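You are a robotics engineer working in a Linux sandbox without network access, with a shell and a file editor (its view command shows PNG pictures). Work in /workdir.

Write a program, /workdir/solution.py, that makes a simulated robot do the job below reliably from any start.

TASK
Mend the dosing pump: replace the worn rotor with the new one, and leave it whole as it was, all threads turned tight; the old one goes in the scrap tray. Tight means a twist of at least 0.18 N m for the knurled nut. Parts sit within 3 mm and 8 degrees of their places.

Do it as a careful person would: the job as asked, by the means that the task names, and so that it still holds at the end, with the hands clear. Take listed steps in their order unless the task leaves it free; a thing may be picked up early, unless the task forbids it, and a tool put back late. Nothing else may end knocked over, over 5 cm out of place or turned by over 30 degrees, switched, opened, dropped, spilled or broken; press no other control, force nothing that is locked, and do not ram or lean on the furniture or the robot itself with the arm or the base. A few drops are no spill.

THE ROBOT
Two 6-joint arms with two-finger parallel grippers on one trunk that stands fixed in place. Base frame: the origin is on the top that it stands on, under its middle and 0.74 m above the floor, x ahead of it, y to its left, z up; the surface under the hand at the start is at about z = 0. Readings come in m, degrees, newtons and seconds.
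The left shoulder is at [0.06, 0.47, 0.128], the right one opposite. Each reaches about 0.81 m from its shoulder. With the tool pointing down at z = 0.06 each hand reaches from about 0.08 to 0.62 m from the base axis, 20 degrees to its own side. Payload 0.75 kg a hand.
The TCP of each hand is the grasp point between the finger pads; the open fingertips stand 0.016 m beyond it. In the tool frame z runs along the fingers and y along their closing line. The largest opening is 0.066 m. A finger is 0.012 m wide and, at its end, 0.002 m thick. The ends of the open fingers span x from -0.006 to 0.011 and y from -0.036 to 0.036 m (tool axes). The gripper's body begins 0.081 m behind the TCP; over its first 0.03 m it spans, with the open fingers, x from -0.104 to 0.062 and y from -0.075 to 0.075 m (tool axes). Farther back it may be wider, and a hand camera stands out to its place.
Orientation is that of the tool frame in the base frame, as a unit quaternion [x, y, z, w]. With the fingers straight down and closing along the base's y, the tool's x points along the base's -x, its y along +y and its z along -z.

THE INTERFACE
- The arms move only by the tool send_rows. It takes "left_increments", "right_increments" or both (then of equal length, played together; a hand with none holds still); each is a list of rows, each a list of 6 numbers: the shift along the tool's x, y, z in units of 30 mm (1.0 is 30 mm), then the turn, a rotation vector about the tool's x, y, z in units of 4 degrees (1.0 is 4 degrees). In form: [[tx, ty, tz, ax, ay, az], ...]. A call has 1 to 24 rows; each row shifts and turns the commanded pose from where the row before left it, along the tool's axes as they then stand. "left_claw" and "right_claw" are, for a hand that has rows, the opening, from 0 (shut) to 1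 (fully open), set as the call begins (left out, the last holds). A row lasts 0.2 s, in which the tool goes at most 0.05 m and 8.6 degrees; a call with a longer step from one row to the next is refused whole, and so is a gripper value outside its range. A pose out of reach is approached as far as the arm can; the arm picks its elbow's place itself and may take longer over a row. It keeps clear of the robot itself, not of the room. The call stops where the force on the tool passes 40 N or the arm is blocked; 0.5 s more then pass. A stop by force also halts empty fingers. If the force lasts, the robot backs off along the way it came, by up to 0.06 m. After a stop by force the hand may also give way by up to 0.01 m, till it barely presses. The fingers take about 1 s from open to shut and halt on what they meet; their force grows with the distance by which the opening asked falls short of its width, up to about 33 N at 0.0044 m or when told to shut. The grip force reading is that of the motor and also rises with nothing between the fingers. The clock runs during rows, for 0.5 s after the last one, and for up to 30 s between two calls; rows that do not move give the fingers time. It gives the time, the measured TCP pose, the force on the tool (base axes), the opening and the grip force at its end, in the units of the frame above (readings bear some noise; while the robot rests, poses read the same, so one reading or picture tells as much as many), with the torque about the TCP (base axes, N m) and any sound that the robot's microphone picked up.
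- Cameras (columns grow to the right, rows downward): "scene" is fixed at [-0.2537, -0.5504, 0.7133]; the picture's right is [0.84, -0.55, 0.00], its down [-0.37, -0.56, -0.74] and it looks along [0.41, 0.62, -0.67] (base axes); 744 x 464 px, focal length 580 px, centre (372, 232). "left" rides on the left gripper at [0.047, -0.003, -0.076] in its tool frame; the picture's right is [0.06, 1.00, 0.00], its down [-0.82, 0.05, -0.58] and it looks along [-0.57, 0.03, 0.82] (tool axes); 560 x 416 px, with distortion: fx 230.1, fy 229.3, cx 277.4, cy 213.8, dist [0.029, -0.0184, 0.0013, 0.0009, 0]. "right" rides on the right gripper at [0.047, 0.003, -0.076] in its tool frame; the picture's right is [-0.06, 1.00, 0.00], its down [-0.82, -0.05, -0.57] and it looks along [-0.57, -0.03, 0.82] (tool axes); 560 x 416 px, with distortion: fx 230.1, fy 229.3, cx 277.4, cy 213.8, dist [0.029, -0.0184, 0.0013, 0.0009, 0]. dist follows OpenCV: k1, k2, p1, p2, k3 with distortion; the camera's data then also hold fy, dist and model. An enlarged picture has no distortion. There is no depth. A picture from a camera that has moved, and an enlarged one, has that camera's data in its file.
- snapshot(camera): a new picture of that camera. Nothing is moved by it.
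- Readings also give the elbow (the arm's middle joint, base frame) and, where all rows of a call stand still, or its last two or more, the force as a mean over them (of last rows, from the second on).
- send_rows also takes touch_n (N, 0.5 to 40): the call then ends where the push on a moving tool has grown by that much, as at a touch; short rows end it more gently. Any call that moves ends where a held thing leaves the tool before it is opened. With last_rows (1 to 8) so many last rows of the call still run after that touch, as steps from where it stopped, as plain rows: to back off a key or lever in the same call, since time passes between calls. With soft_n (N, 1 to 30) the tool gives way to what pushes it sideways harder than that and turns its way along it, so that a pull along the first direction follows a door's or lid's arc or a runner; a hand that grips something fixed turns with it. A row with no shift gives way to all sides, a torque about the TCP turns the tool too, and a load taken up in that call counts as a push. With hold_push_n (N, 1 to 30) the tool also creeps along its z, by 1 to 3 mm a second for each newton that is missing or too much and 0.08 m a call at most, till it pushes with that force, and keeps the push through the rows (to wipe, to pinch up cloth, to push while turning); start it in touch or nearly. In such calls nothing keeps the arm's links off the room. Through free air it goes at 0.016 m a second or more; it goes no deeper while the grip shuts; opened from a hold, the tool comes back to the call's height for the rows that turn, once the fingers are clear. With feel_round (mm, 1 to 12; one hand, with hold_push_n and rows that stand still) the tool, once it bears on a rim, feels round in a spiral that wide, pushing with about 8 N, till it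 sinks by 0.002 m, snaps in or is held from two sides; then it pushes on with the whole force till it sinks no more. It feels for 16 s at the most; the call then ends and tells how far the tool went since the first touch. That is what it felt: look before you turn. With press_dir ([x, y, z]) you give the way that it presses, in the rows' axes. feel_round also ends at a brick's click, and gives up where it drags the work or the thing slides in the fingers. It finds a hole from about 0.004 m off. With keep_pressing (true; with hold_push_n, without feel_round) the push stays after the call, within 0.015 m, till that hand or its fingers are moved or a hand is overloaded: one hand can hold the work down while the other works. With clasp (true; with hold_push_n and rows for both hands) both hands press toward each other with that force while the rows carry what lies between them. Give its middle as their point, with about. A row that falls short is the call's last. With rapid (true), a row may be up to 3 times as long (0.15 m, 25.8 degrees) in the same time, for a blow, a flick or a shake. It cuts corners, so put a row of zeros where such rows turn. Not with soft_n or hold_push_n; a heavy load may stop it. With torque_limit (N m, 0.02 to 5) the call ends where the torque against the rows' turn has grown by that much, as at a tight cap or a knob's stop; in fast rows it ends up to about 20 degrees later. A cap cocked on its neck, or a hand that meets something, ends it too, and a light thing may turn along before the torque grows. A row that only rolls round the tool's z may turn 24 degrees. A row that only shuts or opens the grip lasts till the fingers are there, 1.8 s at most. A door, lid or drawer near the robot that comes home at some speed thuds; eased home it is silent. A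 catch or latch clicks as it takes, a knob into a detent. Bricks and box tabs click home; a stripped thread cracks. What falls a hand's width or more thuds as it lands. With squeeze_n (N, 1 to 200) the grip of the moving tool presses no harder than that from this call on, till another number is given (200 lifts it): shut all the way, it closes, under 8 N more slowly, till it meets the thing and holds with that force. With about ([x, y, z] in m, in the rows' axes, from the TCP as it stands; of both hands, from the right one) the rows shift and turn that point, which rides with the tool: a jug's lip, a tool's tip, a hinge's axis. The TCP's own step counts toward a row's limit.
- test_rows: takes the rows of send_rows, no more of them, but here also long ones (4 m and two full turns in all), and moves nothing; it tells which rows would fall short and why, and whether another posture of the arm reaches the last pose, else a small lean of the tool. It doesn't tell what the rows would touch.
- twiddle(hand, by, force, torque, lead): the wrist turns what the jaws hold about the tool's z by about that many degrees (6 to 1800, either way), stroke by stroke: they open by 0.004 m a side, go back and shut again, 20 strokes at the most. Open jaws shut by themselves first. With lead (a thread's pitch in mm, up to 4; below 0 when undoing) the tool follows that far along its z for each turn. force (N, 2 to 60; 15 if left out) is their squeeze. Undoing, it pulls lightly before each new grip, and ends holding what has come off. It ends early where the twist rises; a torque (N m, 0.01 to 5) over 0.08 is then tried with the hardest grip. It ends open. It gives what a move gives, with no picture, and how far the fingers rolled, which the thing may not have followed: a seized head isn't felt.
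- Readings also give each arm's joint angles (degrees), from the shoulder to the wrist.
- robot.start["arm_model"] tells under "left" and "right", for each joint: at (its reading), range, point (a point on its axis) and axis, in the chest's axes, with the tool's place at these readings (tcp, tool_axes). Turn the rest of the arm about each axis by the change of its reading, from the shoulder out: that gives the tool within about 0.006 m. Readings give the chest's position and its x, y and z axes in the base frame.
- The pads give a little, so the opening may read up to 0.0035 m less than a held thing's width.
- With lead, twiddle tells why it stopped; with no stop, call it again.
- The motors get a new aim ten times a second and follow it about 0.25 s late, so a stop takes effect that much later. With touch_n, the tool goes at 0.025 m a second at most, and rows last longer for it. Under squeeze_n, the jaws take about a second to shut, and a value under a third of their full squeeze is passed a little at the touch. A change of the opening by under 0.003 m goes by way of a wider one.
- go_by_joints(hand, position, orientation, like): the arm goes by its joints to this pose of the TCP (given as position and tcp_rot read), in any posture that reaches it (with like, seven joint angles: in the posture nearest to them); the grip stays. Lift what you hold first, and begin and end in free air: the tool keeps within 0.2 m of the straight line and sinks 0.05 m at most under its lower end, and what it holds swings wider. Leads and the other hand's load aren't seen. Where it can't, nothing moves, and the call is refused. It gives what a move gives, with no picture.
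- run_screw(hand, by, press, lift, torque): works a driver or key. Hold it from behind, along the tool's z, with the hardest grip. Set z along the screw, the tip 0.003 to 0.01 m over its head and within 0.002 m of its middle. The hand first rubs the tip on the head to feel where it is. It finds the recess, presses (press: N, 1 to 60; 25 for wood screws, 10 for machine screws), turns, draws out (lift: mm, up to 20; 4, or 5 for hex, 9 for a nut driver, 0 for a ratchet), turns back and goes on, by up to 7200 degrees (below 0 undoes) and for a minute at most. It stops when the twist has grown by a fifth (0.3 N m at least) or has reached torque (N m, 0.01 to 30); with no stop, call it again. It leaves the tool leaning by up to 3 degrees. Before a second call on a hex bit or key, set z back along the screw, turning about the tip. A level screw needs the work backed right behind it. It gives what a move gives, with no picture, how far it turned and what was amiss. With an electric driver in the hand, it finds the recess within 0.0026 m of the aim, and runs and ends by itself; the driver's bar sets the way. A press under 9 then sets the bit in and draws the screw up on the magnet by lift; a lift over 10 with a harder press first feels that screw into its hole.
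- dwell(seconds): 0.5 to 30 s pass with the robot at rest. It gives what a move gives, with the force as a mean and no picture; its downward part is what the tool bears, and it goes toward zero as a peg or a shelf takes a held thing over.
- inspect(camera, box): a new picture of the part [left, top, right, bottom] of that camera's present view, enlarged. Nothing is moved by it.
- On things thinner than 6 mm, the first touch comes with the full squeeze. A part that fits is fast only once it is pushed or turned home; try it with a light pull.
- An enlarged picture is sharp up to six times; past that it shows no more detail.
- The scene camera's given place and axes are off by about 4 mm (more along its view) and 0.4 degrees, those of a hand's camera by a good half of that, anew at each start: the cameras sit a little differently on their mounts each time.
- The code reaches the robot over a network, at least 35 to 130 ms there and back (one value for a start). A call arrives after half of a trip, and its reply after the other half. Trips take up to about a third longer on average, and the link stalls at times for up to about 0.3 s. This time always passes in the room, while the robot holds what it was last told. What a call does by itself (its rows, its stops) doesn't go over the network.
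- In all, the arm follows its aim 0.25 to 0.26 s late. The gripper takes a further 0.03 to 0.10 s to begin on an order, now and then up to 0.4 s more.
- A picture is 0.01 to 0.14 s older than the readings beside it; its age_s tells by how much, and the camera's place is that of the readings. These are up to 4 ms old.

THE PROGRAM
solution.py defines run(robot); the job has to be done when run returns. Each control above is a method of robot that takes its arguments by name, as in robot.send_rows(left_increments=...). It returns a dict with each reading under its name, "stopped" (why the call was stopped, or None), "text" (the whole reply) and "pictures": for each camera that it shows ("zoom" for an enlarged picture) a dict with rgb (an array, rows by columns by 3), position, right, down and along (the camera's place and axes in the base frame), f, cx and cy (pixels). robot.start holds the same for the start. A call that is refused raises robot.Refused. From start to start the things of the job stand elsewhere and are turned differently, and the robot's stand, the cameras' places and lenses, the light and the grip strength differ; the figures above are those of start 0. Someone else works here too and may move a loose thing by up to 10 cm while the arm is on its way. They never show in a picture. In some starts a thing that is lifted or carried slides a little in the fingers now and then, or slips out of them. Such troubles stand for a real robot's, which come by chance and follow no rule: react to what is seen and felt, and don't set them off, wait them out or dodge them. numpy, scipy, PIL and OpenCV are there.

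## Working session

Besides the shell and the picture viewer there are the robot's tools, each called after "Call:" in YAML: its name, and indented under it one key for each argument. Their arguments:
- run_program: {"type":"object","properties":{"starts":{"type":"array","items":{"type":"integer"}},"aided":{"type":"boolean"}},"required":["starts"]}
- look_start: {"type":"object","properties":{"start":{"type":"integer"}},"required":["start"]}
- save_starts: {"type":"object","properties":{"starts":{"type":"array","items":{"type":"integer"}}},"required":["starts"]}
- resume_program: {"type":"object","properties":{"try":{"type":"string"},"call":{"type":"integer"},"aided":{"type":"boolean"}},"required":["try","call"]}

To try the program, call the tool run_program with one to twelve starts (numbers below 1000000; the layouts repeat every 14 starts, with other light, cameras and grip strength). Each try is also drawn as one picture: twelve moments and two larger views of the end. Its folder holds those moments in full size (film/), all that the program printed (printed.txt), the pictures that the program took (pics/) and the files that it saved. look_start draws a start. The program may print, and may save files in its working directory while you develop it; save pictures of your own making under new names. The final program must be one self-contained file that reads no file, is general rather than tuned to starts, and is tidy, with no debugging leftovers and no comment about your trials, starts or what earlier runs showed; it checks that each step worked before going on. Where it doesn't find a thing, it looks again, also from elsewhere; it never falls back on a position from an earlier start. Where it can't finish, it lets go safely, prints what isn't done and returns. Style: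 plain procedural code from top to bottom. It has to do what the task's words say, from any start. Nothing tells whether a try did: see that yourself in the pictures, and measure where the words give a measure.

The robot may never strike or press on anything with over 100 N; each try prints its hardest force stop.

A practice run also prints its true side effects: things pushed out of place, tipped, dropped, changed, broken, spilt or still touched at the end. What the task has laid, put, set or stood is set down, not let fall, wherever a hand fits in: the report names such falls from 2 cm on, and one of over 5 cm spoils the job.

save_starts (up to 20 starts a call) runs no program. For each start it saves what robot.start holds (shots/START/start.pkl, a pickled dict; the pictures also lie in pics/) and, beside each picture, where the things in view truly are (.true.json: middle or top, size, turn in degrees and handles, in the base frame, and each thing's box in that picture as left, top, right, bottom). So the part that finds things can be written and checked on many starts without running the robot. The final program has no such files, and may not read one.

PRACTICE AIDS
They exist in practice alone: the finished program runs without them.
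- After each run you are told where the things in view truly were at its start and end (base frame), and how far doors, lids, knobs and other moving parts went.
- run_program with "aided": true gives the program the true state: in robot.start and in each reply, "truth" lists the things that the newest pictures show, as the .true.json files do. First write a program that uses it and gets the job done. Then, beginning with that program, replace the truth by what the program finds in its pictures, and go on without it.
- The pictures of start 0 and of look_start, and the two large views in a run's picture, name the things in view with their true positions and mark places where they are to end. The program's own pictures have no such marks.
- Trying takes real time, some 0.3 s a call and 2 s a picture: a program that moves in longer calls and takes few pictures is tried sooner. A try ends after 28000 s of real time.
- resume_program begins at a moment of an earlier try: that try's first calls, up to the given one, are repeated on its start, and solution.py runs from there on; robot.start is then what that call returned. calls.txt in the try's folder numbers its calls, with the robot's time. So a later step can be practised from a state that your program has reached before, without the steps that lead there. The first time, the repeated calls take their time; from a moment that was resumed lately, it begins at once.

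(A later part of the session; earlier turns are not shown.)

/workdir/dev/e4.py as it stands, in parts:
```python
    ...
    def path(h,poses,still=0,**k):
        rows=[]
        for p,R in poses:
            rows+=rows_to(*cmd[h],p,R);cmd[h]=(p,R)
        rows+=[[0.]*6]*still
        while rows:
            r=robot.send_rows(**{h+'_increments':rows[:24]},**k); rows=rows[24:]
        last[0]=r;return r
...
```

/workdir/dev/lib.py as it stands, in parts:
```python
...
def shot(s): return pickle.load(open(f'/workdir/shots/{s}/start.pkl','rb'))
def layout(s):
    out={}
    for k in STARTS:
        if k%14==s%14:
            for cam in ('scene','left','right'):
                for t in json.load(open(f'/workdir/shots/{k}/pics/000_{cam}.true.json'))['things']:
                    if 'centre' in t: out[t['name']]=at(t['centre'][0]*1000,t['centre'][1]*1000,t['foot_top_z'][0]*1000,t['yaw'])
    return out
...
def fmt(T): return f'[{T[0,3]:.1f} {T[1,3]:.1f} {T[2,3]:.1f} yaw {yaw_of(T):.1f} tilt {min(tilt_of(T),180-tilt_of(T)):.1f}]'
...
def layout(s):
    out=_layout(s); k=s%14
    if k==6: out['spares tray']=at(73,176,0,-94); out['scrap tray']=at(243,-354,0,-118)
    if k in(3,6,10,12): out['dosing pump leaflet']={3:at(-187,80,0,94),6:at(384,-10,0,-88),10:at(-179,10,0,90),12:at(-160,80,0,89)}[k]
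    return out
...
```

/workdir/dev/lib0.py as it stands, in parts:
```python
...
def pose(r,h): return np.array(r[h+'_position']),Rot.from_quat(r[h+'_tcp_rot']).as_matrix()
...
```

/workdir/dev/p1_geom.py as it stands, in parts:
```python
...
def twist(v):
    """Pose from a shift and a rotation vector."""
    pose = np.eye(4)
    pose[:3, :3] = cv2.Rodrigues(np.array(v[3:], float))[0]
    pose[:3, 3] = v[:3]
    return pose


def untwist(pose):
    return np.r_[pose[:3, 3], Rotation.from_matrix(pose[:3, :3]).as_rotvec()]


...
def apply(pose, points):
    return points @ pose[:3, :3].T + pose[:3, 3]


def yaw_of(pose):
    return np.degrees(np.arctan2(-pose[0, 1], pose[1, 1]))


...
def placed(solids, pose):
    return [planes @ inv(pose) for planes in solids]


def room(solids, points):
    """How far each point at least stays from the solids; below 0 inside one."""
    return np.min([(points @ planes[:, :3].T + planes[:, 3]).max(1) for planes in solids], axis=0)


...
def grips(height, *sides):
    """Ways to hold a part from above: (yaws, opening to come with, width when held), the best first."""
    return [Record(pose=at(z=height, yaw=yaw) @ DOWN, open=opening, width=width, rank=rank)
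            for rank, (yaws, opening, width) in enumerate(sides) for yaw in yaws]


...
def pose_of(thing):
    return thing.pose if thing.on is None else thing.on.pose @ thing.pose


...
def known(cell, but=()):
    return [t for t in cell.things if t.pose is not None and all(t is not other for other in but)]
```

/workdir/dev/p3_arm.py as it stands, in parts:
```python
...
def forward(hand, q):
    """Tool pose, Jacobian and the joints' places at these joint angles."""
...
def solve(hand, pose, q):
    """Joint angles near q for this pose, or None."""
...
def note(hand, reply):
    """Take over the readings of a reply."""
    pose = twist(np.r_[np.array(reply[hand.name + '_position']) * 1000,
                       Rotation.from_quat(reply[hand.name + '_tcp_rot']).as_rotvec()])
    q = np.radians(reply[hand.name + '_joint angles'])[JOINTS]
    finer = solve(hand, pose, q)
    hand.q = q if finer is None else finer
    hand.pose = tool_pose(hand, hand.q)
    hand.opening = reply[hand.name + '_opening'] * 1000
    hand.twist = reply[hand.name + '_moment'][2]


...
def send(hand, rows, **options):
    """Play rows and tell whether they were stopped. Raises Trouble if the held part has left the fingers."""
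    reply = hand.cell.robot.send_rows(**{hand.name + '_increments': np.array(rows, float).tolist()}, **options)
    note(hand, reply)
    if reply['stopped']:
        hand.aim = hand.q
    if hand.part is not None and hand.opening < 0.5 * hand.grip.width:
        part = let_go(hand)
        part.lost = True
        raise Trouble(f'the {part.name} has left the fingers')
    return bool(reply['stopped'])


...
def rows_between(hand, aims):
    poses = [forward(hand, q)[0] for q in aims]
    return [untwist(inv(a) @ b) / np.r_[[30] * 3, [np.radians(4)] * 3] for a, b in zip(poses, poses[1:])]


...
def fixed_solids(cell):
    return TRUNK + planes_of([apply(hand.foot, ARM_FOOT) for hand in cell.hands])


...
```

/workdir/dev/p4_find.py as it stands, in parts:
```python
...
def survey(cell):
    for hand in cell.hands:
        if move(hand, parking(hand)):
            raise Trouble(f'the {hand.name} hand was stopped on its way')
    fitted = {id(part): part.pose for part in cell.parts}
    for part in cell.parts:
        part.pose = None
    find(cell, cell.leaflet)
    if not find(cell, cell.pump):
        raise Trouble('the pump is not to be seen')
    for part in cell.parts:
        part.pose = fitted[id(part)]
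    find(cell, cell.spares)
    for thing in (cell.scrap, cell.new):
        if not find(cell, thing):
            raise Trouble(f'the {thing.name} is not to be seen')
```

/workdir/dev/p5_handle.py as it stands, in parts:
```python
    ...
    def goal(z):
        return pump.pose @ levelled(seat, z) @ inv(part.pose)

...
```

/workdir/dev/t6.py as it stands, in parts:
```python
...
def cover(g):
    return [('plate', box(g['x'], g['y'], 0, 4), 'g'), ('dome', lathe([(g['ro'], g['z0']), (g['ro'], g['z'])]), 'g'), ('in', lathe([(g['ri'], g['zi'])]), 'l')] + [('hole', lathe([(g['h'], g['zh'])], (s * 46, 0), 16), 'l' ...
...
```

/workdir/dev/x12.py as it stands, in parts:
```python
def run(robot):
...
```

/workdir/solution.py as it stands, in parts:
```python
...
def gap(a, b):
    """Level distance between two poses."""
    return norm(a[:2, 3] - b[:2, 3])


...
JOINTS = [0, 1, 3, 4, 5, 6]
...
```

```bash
        if hand.part is part:
            return [(hand, Record(**{**vars(hand.grip), 'pose': inv(part.pose)}))]
    pose, solids = pose_of(part), obstacles(cell, [part])
    ways = [(ease(hand, part, pose, grip, solids), hand, grip) for hand in cell.hands for grip in part.grips]
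    ways.sort(key=lambda way: -way[0] + 3 * way[2].rank + gap(way[1].foot, pose) / 50
              + abs((yaw_of(pose @ way[2].pose) + 180) % 360 - 180) / 90)
    return [(hand, grip) for spare, hand, grip in ways if spare > 0]


def plan(cell, part, goals, then=lambda goal: True):
    """The first goal to which one hand can bring the part, with that hand and its grip; or None."""
    ways, solids = ways_to_hold(cell, part), obstacles(cell, [part])
    for goal in goals:
        for hand, grip in ways:
            if ease(hand, part, goal, grip, solids) > 0 and then(goal):
                return hand, grip, goal
    return None


def free_spots(cell, part, near):
    """Poses with room for the part, in the spares tray or on the bench between the known things, the nearest first."""
    ground = [cell.pump, cell.leaflet, cell.scrap, cell.spares]
    feet = [corners_of(t)[corners_of(t)[:, 2] < 5] for t in ground if t.pose is not None]
    bench = ConvexHull(np.vstack([*feet, [[0, 0, 0]], *[hand.foot[None, :3, 3] for hand in cell.hands]])[:, :2]).equations
    solids = obstacles(cell, [part]) + planes_of([corners_of(cell.scrap)])
    loose = [s for t in known(cell, [part]) if t.grips and t.on is None for s in placed(t.shape.bulk, t.pose)] or TRUNK
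    low, high = part.shape.corners.min(0), part.shape.corners.max(0)
    base = filled([*low[:2], 2], [*high[:2], 2], 10)
    yaws = [yaw_of(t.pose) + turn for t in (cell.pump, cell.spares) if t.pose is not None for turn in (0, 90, 180, 270)]
    spots = near[:3, 3] * [1, 1, 0] + grid(340, 12)
    spots = spots[(room(solids, spots + [0, 0, 2]) > 15) & ((spots[:, :2] @ bench[:, :2].T + bench[:, 2]).max(1) < -20)]
    for spot in spots[np.argsort(norm(spots - near[:3, 3], axis=1))]:
        for yaw in yaws:
            points = apply(at(*spot, yaw), base)
            if (points[:, :2] @ bench[:, :2].T + bench[:, 2]).max() < -12 and room(loose, points + [0, 0, 8]).min() > 28 \
                    and room(solids, points).min() > 14:
                yield at(*spot[:2], floor_at(cell, at(*spot)), yaw)


# ---------------------------------------------------------------- handling

def measure_at_pump(hand, nudged=0.05):
    if not measure_hand(hand, nudged):
        hand.cell.pump.lost = True
        raise Trouble('the pump is not where it was')


def check_grasp(hand):
    """See how the part lies in the fingers."""
    pose = sight(hand, hand.part, 3, spread(1.5, 1.5, 3, 3))
    if pose is None:
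        raise Trouble(f'the {hand.part.name} does not show between the fingers')
    set_pose(hand.part, pose, hand)


def see_standing(hand, part, reach):
    """See where a part stands on the bench or in a tray."""
    pose = sight(hand, part, reach, spread(reach / 3, 1, 0.5, reach / 2))
    if pose is None:
        part.lost = True
        raise Trouble(f'the {part.name} is not where it was')
    part.pose = levelled(pose)


def take(hand, part, grip):
    cell, fitted = hand.cell, part.on is hand.cell.pump
    calibrate(hand)
    set_claw(hand, grip.open)
    yaw = yaw_of(pose_of(part) @ grip.pose)
    for height, reach in ((55, 14), (22, 4), (0, 3)):
        goal = at(z=height) @ pose_of(part) @ grip.pose
        if part.symmetry < 90:
            goal = at(*goal[:3, 3], yaw) @ DOWN
        if height > 50:
            travel(hand, goal)
        elif move(hand, goal, step=6):
            raise Trouble(f'the hand met something on its way to the {part.name}')
        else:
            settle(hand, goal, 1.2 if height else 0.8)
        if fitted:
            measure_at_pump(hand, 0.5)
        else:
            if height > 50:
                measure_hand(hand)
            see_standing(hand, part, reach)
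    set_claw(hand, 0, LIGHT_SQUEEZE if fitted and part.symmetry < 90 else FULL_SQUEEZE)
    if abs(hand.opening - grip.width) > 4:
        raise Trouble(f'the fingers did not get hold of the {part.name}')
    hand.part, hand.grip = part, grip
    set_pose(part, pose_of(part), hand)
    if move(hand, at(z=28) @ hand.pose, step=3.5):
        raise Trouble(f'the {part.name} does not come away')
    set_claw(hand, 0)
    check_grasp(hand)


def release(hand, on=None):
    part = let_go(hand, on)
    set_claw(hand, hand.grip.open - 4)
    return part


def put_down(hand, goal):
    """Lower the held part till it stands, and let go of it."""
    part = hand.part
    travel(hand, at(z=25) @ goal @ inv(part.pose))
    measure_hand(hand)
    check_grasp(hand)
    settle(hand, at(z=9) @ goal @ inv(part.pose), 1.5, 3)
    for _ in range(3):
        move(hand, at(z=-5) @ goal @ inv(part.pose), step=1, touch_n=8)
        if pose_of(part)[2, 3] - goal[2, 3] < 2:
            break
    if pose_of(part)[2, 3] - goal[2, 3] > 5:
        raise Trouble(f'the {part.name} met something as it was set down')
    release(hand)
    part.pose = levelled(part.pose, goal[2, 3])
    move(hand, at(z=40) @ hand.pose, step=6)
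    see_standing(hand, part, 4)


def insert(hand, seat, top):
    """Bring the held part down over a shaft or studs of this height, to its seat on the pump."""
    part, pump = hand.part, hand.cell.pump

    def goal(z):
        return pump.pose @ levelled(seat, z) @ inv(part.pose)

    def height():
        return pose_of(part)[2, 3]

    travel(hand, goal(top + 25))
    measure_at_pump(hand, 0.5)
    for _ in range(5):
        move(hand, goal(top + 8), step=6)
        measure_at_pump(hand, 0.5)
        check_grasp(hand)
        if part.symmetry < 90:
            seat = at(*seat[:3, 3], yaw_of(inv(pump.pose) @ pose_of(part)))
        settle(hand, goal(top + 2.5), 0.7)
        move(hand, goal(top - 3.5), step=1.5)
        for _ in range(6):
            if height() < top - 2.2:
                break
            move(hand, goal(height() - 0.5))
        else:
            continue
        for _ in range(3):
            move(hand, goal(seat[2, 3] - 0.5), step=1.5)
            if height() < seat[2, 3] + 1:
                break
        check_grasp(hand)
        if height() < seat[2, 3] + 2.5:
            release(hand, pump)
            part.pose = seat
            move(hand, at(z=25) @ hand.pose, step=6)
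            return check_seated(hand, part)
    raise Trouble(f'the {part.name} does not go into its place')


def check_seated(hand, part):
    measure_at_pump(hand, 1.5)
    pose = sight(hand, part, 3, spread(1, 1.5, 2, 3))
    if pose is None or norm(pose[:3, 3] - pose_of(part)[:3, 3]) > 2.5 or tilt_of(pose) > 5:
        raise Trouble(f'the {part.name} does not sit in its place')


def bring(cell, part, goals):
    """Take the part for the first of these goals that can be reached, and give the hand and that goal.

    If no hand reaches both places, one sets the part down between them for the other.
    """
    way = plan(cell, part, goals)
    if way is None:
        goals, solids = list(goals), obstacles(cell, [part])

        def leads_on(spot):
            return any(ease(hand, part, spot, grip, solids) > 0 and ease(hand, part, goal, grip, solids) > 0
                       for hand in cell.hands for grip in part.grips for goal in goals[:4])

        way = plan(cell, part, free_spots(cell, part, at(cell.pump.pose[0, 3])), leads_on)
        if way is None:
            raise Trouble(f'no hand can take the {part.name} to its place')
        hand, grip, spot = way
        if hand.part is None:
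            take(hand, part, grip)
        put_down(hand, spot)
        return bring(cell, part, goals)
    hand, grip, goal = way
    if hand.part is None:
        take(hand, part, grip)
    return hand, goal


# ---------------------------------------------------------------- turning the nuts

STROKE_OPENING = 36


def on_nut(hand, nut, yaw, above=0):
    return at(*(pose_of(nut) @ nut.grips[0].pose)[:3, 3] + [0, 0, above], yaw) @ DOWN


def go_to_nut(cell, nut, sense):
    """Put a hand round a nut. Gives it with the wrist angles at which its strokes begin and end."""
    hand = nearest_hand(cell, pose_of(nut))
    calibrate(hand)
    middle, solids = bearing(hand, pose_of(nut)), obstacles(cell, [part for part in cell.parts if part.on is cell.pump])
    runs = [[]]
    for angle in range(-WRIST_RANGE + 5, WRIST_RANGE, 10):
        if clearance(solids, on_nut(hand, nut, middle - angle), STROKE_OPENING, 1) > 8:
            runs[-1].append(angle)
        else:
            runs.append([])
    run = max(runs, key=len)
    if len(run) < 6:
        raise Trouble('there is no room to turn a nut')
    first, last = (run[0], run[-1])[::sense]
    set_claw(hand, STROKE_OPENING + 4)
    if gap(hand.pose, pose_of(nut)) < 10:
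        roll(hand, first - wrist_angle(hand))
    else:
        travel(hand, on_nut(hand, nut, middle - first, 40))
    measure_at_pump(hand, 0.5)
    settle(hand, on_nut(hand, nut, yaw_of(hand.pose), 22), 1.2)
    if move(hand, on_nut(hand, nut, yaw_of(hand.pose)), step=5):
        raise Trouble('the hand met something on its way to a nut')
    return hand, first, last


def centre_on(hand, nut, angle):
    """With the fingers open, turn the wrist to this angle and set the tool on the nut's axis."""
    if abs(angle - wrist_angle(hand)) > 10:
        roll(hand, angle - wrist_angle(hand), STROKE_OPENING)
    measure_at_pump(hand, 1)
    settle(hand, on_nut(hand, nut, yaw_of(hand.pose)))


def stroke(hand, nut, degrees, squeeze=None):
    """Turn the nut, after gripping it if a squeeze is given, and keep count of its height."""
    turned = roll(hand, degrees, None if squeeze is None else 0, squeeze)
    if abs(hand.opening - nut.grips[0].width) > 4:
        raise Trouble('the fingers lost hold of a nut')
    nut.pose = at(nut.pose[0, 3], 0, np.clip(nut.pose[2, 3] - turned / 360 * PITCH, NUT_SEAT, NUT_FREE))
    return abs(turned) / 360


def see_height(hand, nut):
    pose = sight(hand, nut, 3, spread(0.4, 2, 0.5, 3))
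    if pose is None:
        raise Trouble('a nut does not show on its stud')
    nut.pose = at(nut.pose[0, 3], 0, np.clip(pose[2, 3], NUT_SEAT, NUT_FREE))
    return pose[2, 3]


def unscrew(cell, nut):
    hand, first, last = go_to_nut(cell, nut, -1)
    for _ in range(3):
        turns = (NUT_FREE - nut.pose[2, 3]) / PITCH + 0.6
        while turns > 0:
            centre_on(hand, nut, first)
            turns -= max(stroke(hand, nut, last - wrist_angle(hand), FULL_SQUEEZE if nut.pose[2, 3] < NUT_SEAT + 0.3 else 10), 0.1)
        centre_on(hand, nut, (first + last) / 2)
        if see_height(hand, nut) > NUT_FREE - 1.2:
            nut.pose = levelled(nut.pose, NUT_FREE)
            return
    raise Trouble('a nut does not come up')


def tighten(cell, nut):
    """Spin the nut down in long strokes, then turn on in short steps till the wrist feels it tight."""
    hand, first, last = go_to_nut(cell, nut, 1)
    idle = []
    while nut.pose[2, 3] > NUT_SEAT + 0.8:
        centre_on(hand, nut, first)
        stroke(hand, nut, min(last - wrist_angle(hand), (nut.pose[2, 3] - NUT_SEAT - 0.7) / PITCH * 360), LIGHT_SQUEEZE)
        idle.append(hand.twist)
    idle, turns = np.clip(np.median(idle or [0.05]), -0.05, 0.15), 0
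    while turns < 3.5:
        centre_on(hand, nut, first)
        turns += stroke(hand, nut, 10, FULL_SQUEEZE)
        while wrist_angle(hand) < last - 20 and hand.twist - idle < 0.3:
            turns += max(stroke(hand, nut, 26 if hand.twist - idle < 0.08 else 8), 0.01)
        if hand.twist - idle >= 0.3:
            set_claw(hand, STROKE_OPENING)
            move(hand, at(z=25) @ hand.pose, step=6)
            nut.pose = levelled(nut.pose, NUT_SEAT)
            return check_seated(hand, nut)
    raise Trouble('a nut does not get tight')
E
cat > p6_job.py <<'E'


# ---------------------------------------------------------------- the job

def set_aside(cell, part):
    if part.on is cell.pump and part.symmetry < 90:
        unscrew(cell, part)
    put_down(*bring(cell, part, free_spots(cell, part, pose_of(part))))


def scrap(cell, part):
    spots = [cell.scrap.pose @ at(x, y, TRAY_FLOOR, yaw) for x, y in ((0, 0), (25, 0), (-25, 0), (0, 25), (0, -25))
             for yaw in (0, 90, 180, 270)]
    put_down(*bring(cell, part, spots))


def mount(cell, part, seat, top):
    seats = [seat @ at(yaw=yaw) for yaw in range(0, 360, max(part.symmetry, 30))]
    hand, goal = bring(cell, part, [cell.pump.pose @ s for s in seats])
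    insert(hand, inv(cell.pump.pose) @ goal, top)


def run(robot):
    cell = Record(robot=robot)
    cell.scene = prepared(robot.start['pictures']['scene'], camera_pose(robot.start['pictures']['scene']))
    cell.hands = [new_hand(cell, name) for name in ('left', 'right')]
    list_things(cell)
    survey(cell)
    studs = [nut.pose[0, 3] for nut in cell.nuts]
    for part in (*cell.nuts, cell.cover):
        set_aside(cell, part)
    scrap(cell, cell.worn)
    mount(cell, cell.new, at(z=ROTOR_SEAT), SHAFT_TOP)
    mount(cell, cell.cover, at(z=COVER_SEAT), STUD_TOP)
    for nut, x in zip(cell.nuts, studs):
        mount(cell, nut, at(x, 0, NUT_FREE), STUD_TOP)
        tighten(cell, nut)
    for hand in cell.hands:
        travel(hand, parking(hand))
E
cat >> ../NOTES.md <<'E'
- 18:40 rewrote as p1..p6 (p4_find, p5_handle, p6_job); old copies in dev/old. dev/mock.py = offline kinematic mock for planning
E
```

```text
(no output)
```

```bash
cd /workdir/dev; cat > mock.py <<'E'
exec(open('lib.py').read())
import sys,traceback
class Mock:
    Refused=Exception
    def __init__(s,n):
        s.start=shot(n); s.r=dict(s.start); s.clock=0; s.calls=0; s.cell=None; s.slow=0; s.worst=(99,'')
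    def send_rows(s,**k):
        name=[n for n in('left','right') if n+'_increments' in k][0]; hand=[h for h in s.cell.hands if h.name==name][0]
        rows=k[name+'_increments']; assert 1<=len(rows)<=24,len(rows)
        T=forward(hand,hand.q)[0]; q=hand.q
        for r in rows:
            r=np.array(r)*np.r_[[30]*3,[np.radians(4)]*3]
            assert norm(r[:3])<50 and (np.degrees(norm(r[3:]))<8.6 or norm(r[:5])==0 and np.degrees(abs(r[5]))<=24),r
            T=T@twist(r); q=solve(hand,T,q); assert q is not None
            c=room(fixed_solids(s.cell)+placed(s.cell.leaflet.shape.bulk,s.L['dosing pump leaflet']),apply(T,np.vstack(GRIPPER_BODY))).min()
            if c<s.worst[0]: s.worst=(round(c),fmt(T))
        s.clock+=.2*len(rows)+.6; s.calls+=1
        a=np.zeros(7); a[JOINTS]=np.degrees(q)
        s.r.update({name+'_position':T[:3,3]/1000,name+'_tcp_rot':Rotation.from_matrix(T[:3,:3]).as_quat(),name+'_joint angles':a,'stopped':None})
        if name+'_claw' in k:
            o=k[name+'_claw']*66
            if o==0:
                p=min(known(s.cell)[4:],key=lambda p:norm((pose_of(p)@p.grips[0].pose)[:3,3]-T[:3,3])+(99 if p is s.cell.worn and s.cell.cover.on is s.cell.pump else 0))
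                g=min(p.grips,key=lambda g:norm(untwist(inv(pose_of(p)@g.pose)@T)[3:])); o=g.width
            s.r[name+'_opening']=o/1000
        nut=min(s.cell.nuts,key=lambda n:gap(pose_of(n),T)) if s.cell.nuts[0].pose is not None else None
        s.r[name+'_moment']=[0,0,0.5 if nut is not None and nut.on is s.cell.pump and nut.pose[2,3]<88.01 else 0.05]
        return dict(s.r)
def drive(hand,path,**o):
    for f in range(0,len(path),24): send(hand,rows_between(hand,[hand.q]+path[f:f+24]),**o); hand.aim=hand.q
    return False
_lt=list_things
def list_things(cell): cell.robot.cell=cell; _lt(cell)
def find(cell,t,*a):
    t.pose=cell.robot.L[{'pump':'dosing pump','leaflet':'dosing pump leaflet'}.get(t.name,t.name)]; return True
def measure_hand(hand,n=0): hand.measured_at=hand.q; return True
def measure_mount(h): return True
def sight(hand,part,*a): return pose_of(part)
_bring=bring
def bring(cell,part,goals):
    t=time.time(); hand,goal=_bring(cell,part,goals)
    LOG.append(f"{part.name.split()[0]}:{hand.name[0]}r{hand.grip.rank}y{yaw_of(hand.pose):.0f}>({goal[0,3]:.0f},{goal[1,3]:.0f},{goal[2,3]:.0f})y{yaw_of(goal@inv(part.pose)):.0f}"+(f' T{time.time()-t:.0f}' if time.time()-t>6 else '')); return hand,goal
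_put=put_down
def put_down(hand,goal):
    if sys._getframe(1).f_code.co_name=='bring': LOG.append(f'RELAY {hand.name[0]} {fmt(goal)}')
    _put(hand,goal); hand.cell.things  and None
_g=go_to_nut
def go_to_nut(*a):
    r=_g(*a)
    if a[2]<0: LOG.append(f'span{r[1]},{r[2]}')
    return r
_rel=release
def release(hand,on=None):
    p=_rel(hand,on); return p
for n in eval(sys.argv[1]):
    R=Mock(n); R.L=layout(n); LOG=[]; t=time.time()
    try: run(R)
    except Exception as e: LOG.append(traceback.format_exc()[-500:] if not isinstance(e,Trouble) else 'TROUBLE '+str(e))
    print(n,f'{R.clock:.0f}s {R.calls}c real{time.time()-t:.0f} worst{R.worst}',' '.join(LOG),flush=True)
E
export OMP_NUM_THREADS=1 OPENBLAS_NUM_THREADS=1; timeout 500 python3 mock.py [0] & timeout 500 python3 mock.py [1]; wait
```

```text
1 2s 1c real1 worst(99, '') mbda>
    nut=min(s.cell.nuts,key=lambda n:gap(pose_of(n),T)) if s.cell.nuts[0].pose is not None else None
                                         ~~~~~~~^^^
  File "/workdir/dev/p1_geom.py", line 261, in pose_of
    return thing.pose if thing.on is None else thing.on.pose @ thing.pose
                                               ~~~~~~~~~~~~~~^~~~~~~~~~~~
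ValueError: matmul: Input operand 0 does not have enough dimensions (has 0, gufunc core with signature (n?,k),(k,m?)->(n?,m?) requires 1)

0 4s 1c real1 worst(33, '[332.9 128.4 266.3 yaw -0.2 tilt 0.9]') mbda>
    nut=min(s.cell.nuts,key=lambda n:gap(pose_of(n),T)) if s.cell.nuts[0].pose is not None else None
                                         ~~~~~~~^^^
  File "/workdir/dev/p1_geom.py", line 261, in pose_of
    return thing.pose if thing.on is None else thing.on.pose @ thing.pose
                                               ~~~~~~~~~~~~~~^~~~~~~~~~~~
ValueError: matmul: Input operand 0 does not have enough dimensions (has 0, gufunc core with signature (n?,k),(k,m?)->(n?,m?) requires 1)
```

```bash
cd /workdir/dev; python3 - <<'E'
import re
def sub(f,a,b):
    s=open(f).read(); assert a in s,(f,a); open(f,'w').write(s.replace(a,b))
sub('p1_geom.py','''    return [t for t in cell.things if t.pose is not None and all(t is not other for other in but)]''','''    return [t for t in cell.things if (t.on or t).pose is not None and all(t is not other for other in but)]''')
sub('p4_find.py','''    fitted = {id(part): part.pose for part in cell.parts}
    for part in cell.parts:
        part.pose = None
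''','')
sub('p4_find.py','''    for part in cell.parts:
        part.pose = fitted[id(part)]
''','')
sub('mock.py','if s.cell.nuts[0].pose is not None','if s.cell.pump.pose is not None')
E
cat > sub.py <<'E'
def sub(f,a,b,n=1):
    s=open('/workdir/dev/'+f).read(); assert s.count(a)>=1,(f,a); assert n is None or s.count(a)==n,(f,a,s.count(a)); open('/workdir/dev/'+f,'w').write(s.replace(a,b))
def between(f,a,b,new):
    s=open('/workdir/dev/'+f).read(); i=s.index(a); j=s.index(b,i) if b else len(s); open('/workdir/dev/'+f,'w').write(s[:i]+new+s[j:])
E
export OMP_NUM_THREADS=1 OPENBLAS_NUM_THREADS=1; timeout 550 python3 mock.py [0,2,3,4,5,7,8] > o1.txt & timeout 550 python3 mock.py [1,6,9,10,11,12,13] > o2.txt; wait; cat o1.txt o2.txt
```

```text
0 270s 100c real22 worst(17, '[294.1 174.0 17.0 yaw 89.0 tilt 0.0]') span140,-140 nut:rr0y29>(114,-111,0)y29 span140,-140 nut:lr0y-61>(152,113,0)y-61 cover:lr0y-1>(294,174,0)y89 TROUBLE no hand can take the worn rotor to its place
2 250s 87c real31 worst(32, '[331.5 -131.2 247.6 yaw 0.4 tilt 0.8]') span140,-140 nut:rr0y-57>(199,-110,0)y-57 span140,-140 nut:lr0y63>(170,125,0)y63 T8 TROUBLE no hand can take the cover to its place
3 289s 102c real30 worst(21, '[48.7 110.5 17.0 yaw -14.0 tilt 0.0]') span140,-140 nut:lr0y46>(179,143,0)y74 span140,-140 nut:rr0y136>(109,-89,0)y-134 cover:lr1y-104>(49,110,0)y-14 TROUBLE no hand can take the worn rotor to its place
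4 271s 100c real18 worst(53, '[337.7 106.9 246.4 yaw -0.3 tilt 0.8]') span140,-140 nut:rr0y29>(146,-117,0)y29 span140,-140 nut:lr0y-61>(184,107,0)y-61 cover:lr0y179>(159,263,4)y-91 TROUBLE no hand can take the worn rotor to its place
5 283s 102c real25 worst(20, '[254.4 174.0 17.0 yaw 87.0 tilt 0.0]') span140,-140 nut:rr0y-42>(221,-96,0)y-42 span140,-140 nut:lr0y138>(85,98,0)y138 cover:lr0y18>(254,174,0)y87 TROUBLE no hand can take the worn rotor to its place
7 277s 101c real22 worst(13, '[68.8 74.7 139.3 yaw -170.0 tilt 0.0]') span140,-140 nut:rr0y-50>(200,-79,0)y-50 span140,-140 nut:lr0y-170>(53,83,0)y-170 cover:lr0y-170>(156,217,4)y-83 TROUBLE no hand can take the worn rotor to its place
8 283s 103c real24 worst(20, '[228.6 -155.2 31.0 yaw -24.0 tilt 0.0]') span140,-140 nut:rr0y6>(103,-114,0)y6 span140,-140 nut:lr0y36>(200,90,0)y36 cover:rr0y-24>(229,-155,0)y-24 TROUBLE no hand can take the worn rotor to its place
1 257s 96c real36 worst(49, '[249.5 343.7 28.0 yaw -67.0 tilt 0.0]') span140,-140 nut:lr0y-86>(169,-0,0)y-86 span140,-140 nut:lr0y-116>(103,235,0)y-97 T12 cover:lr0y-176>(249,344,4)y-67 TROUBLE no hand can take the worn rotor to its place
6 251s 96c real32 worst(29, '[125.6 6.5 23.0 yaw 88.0 tilt 0.0]') span140,-140 nut:rr0y-62>(134,-241,0)y-62 T8 span140,-140 nut:rr0y88>(126,7,0)y88 T6 cover:rr0y178>(219,44,0)y178 TROUBLE no hand can take the worn rotor to its place
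9 276s 101c real19 worst(10, '[235.4 -81.5 17.0 yaw -7.0 tilt 0.0]') span140,-140 nut:rr0y23>(110,-103,0)y23 span140,-140 nut:lr0y-67>(158,119,0)y-67 cover:rr0y-7>(235,-81,0)y-7 TROUBLE no hand can take the worn rotor to its place
10 294s 103c real30 worst(13, '[31.7 101.6 17.0 yaw -11.0 tilt 0.0]') span140,-140 nut:lr0y49>(124,159,0)y139 span140,-140 nut:lr0y-131>(106,-75,0)y-131 T6 cover:lr1y-101>(32,102,0)y-11 TROUBLE no hand can take the worn rotor to its place
11 282s 102c real27 worst(11, '[229.7 -74.5 23.9 yaw -30.0 tilt 0.0]') span140,-140 nut:rr0y-30>(230,-75,0)y-30 span140,-140 nut:lr0y150>(76,113,0)y150 cover:lr0y30>(99,264,4)y-1 TROUBLE no hand can take the worn rotor to its place
12 276s 101c real25 worst(13, '[29.7 102.9 23.0 yaw 151.0 tilt 0.0]') span140,-140 nut:lr0y151>(30,103,0)y151 span140,-140 nut:rr0y61>(139,-73,0)y61 cover:rr0y1>(7,-134,0)y-19 TROUBLE no hand can take the worn rotor to its place
13 280s 101c real31 worst(37, '[133.2 -29.9 116.0 yaw 177.4 tilt 0.0]') span140,-140 nut:rr0y-56>(175,-96,0)y-56 T8 span140,-140 nut:lr0y64>(145,139,0)y64 T7 cover:lr0y4>(172,261,4)y4 TROUBLE no hand can take the worn rotor to its place
```

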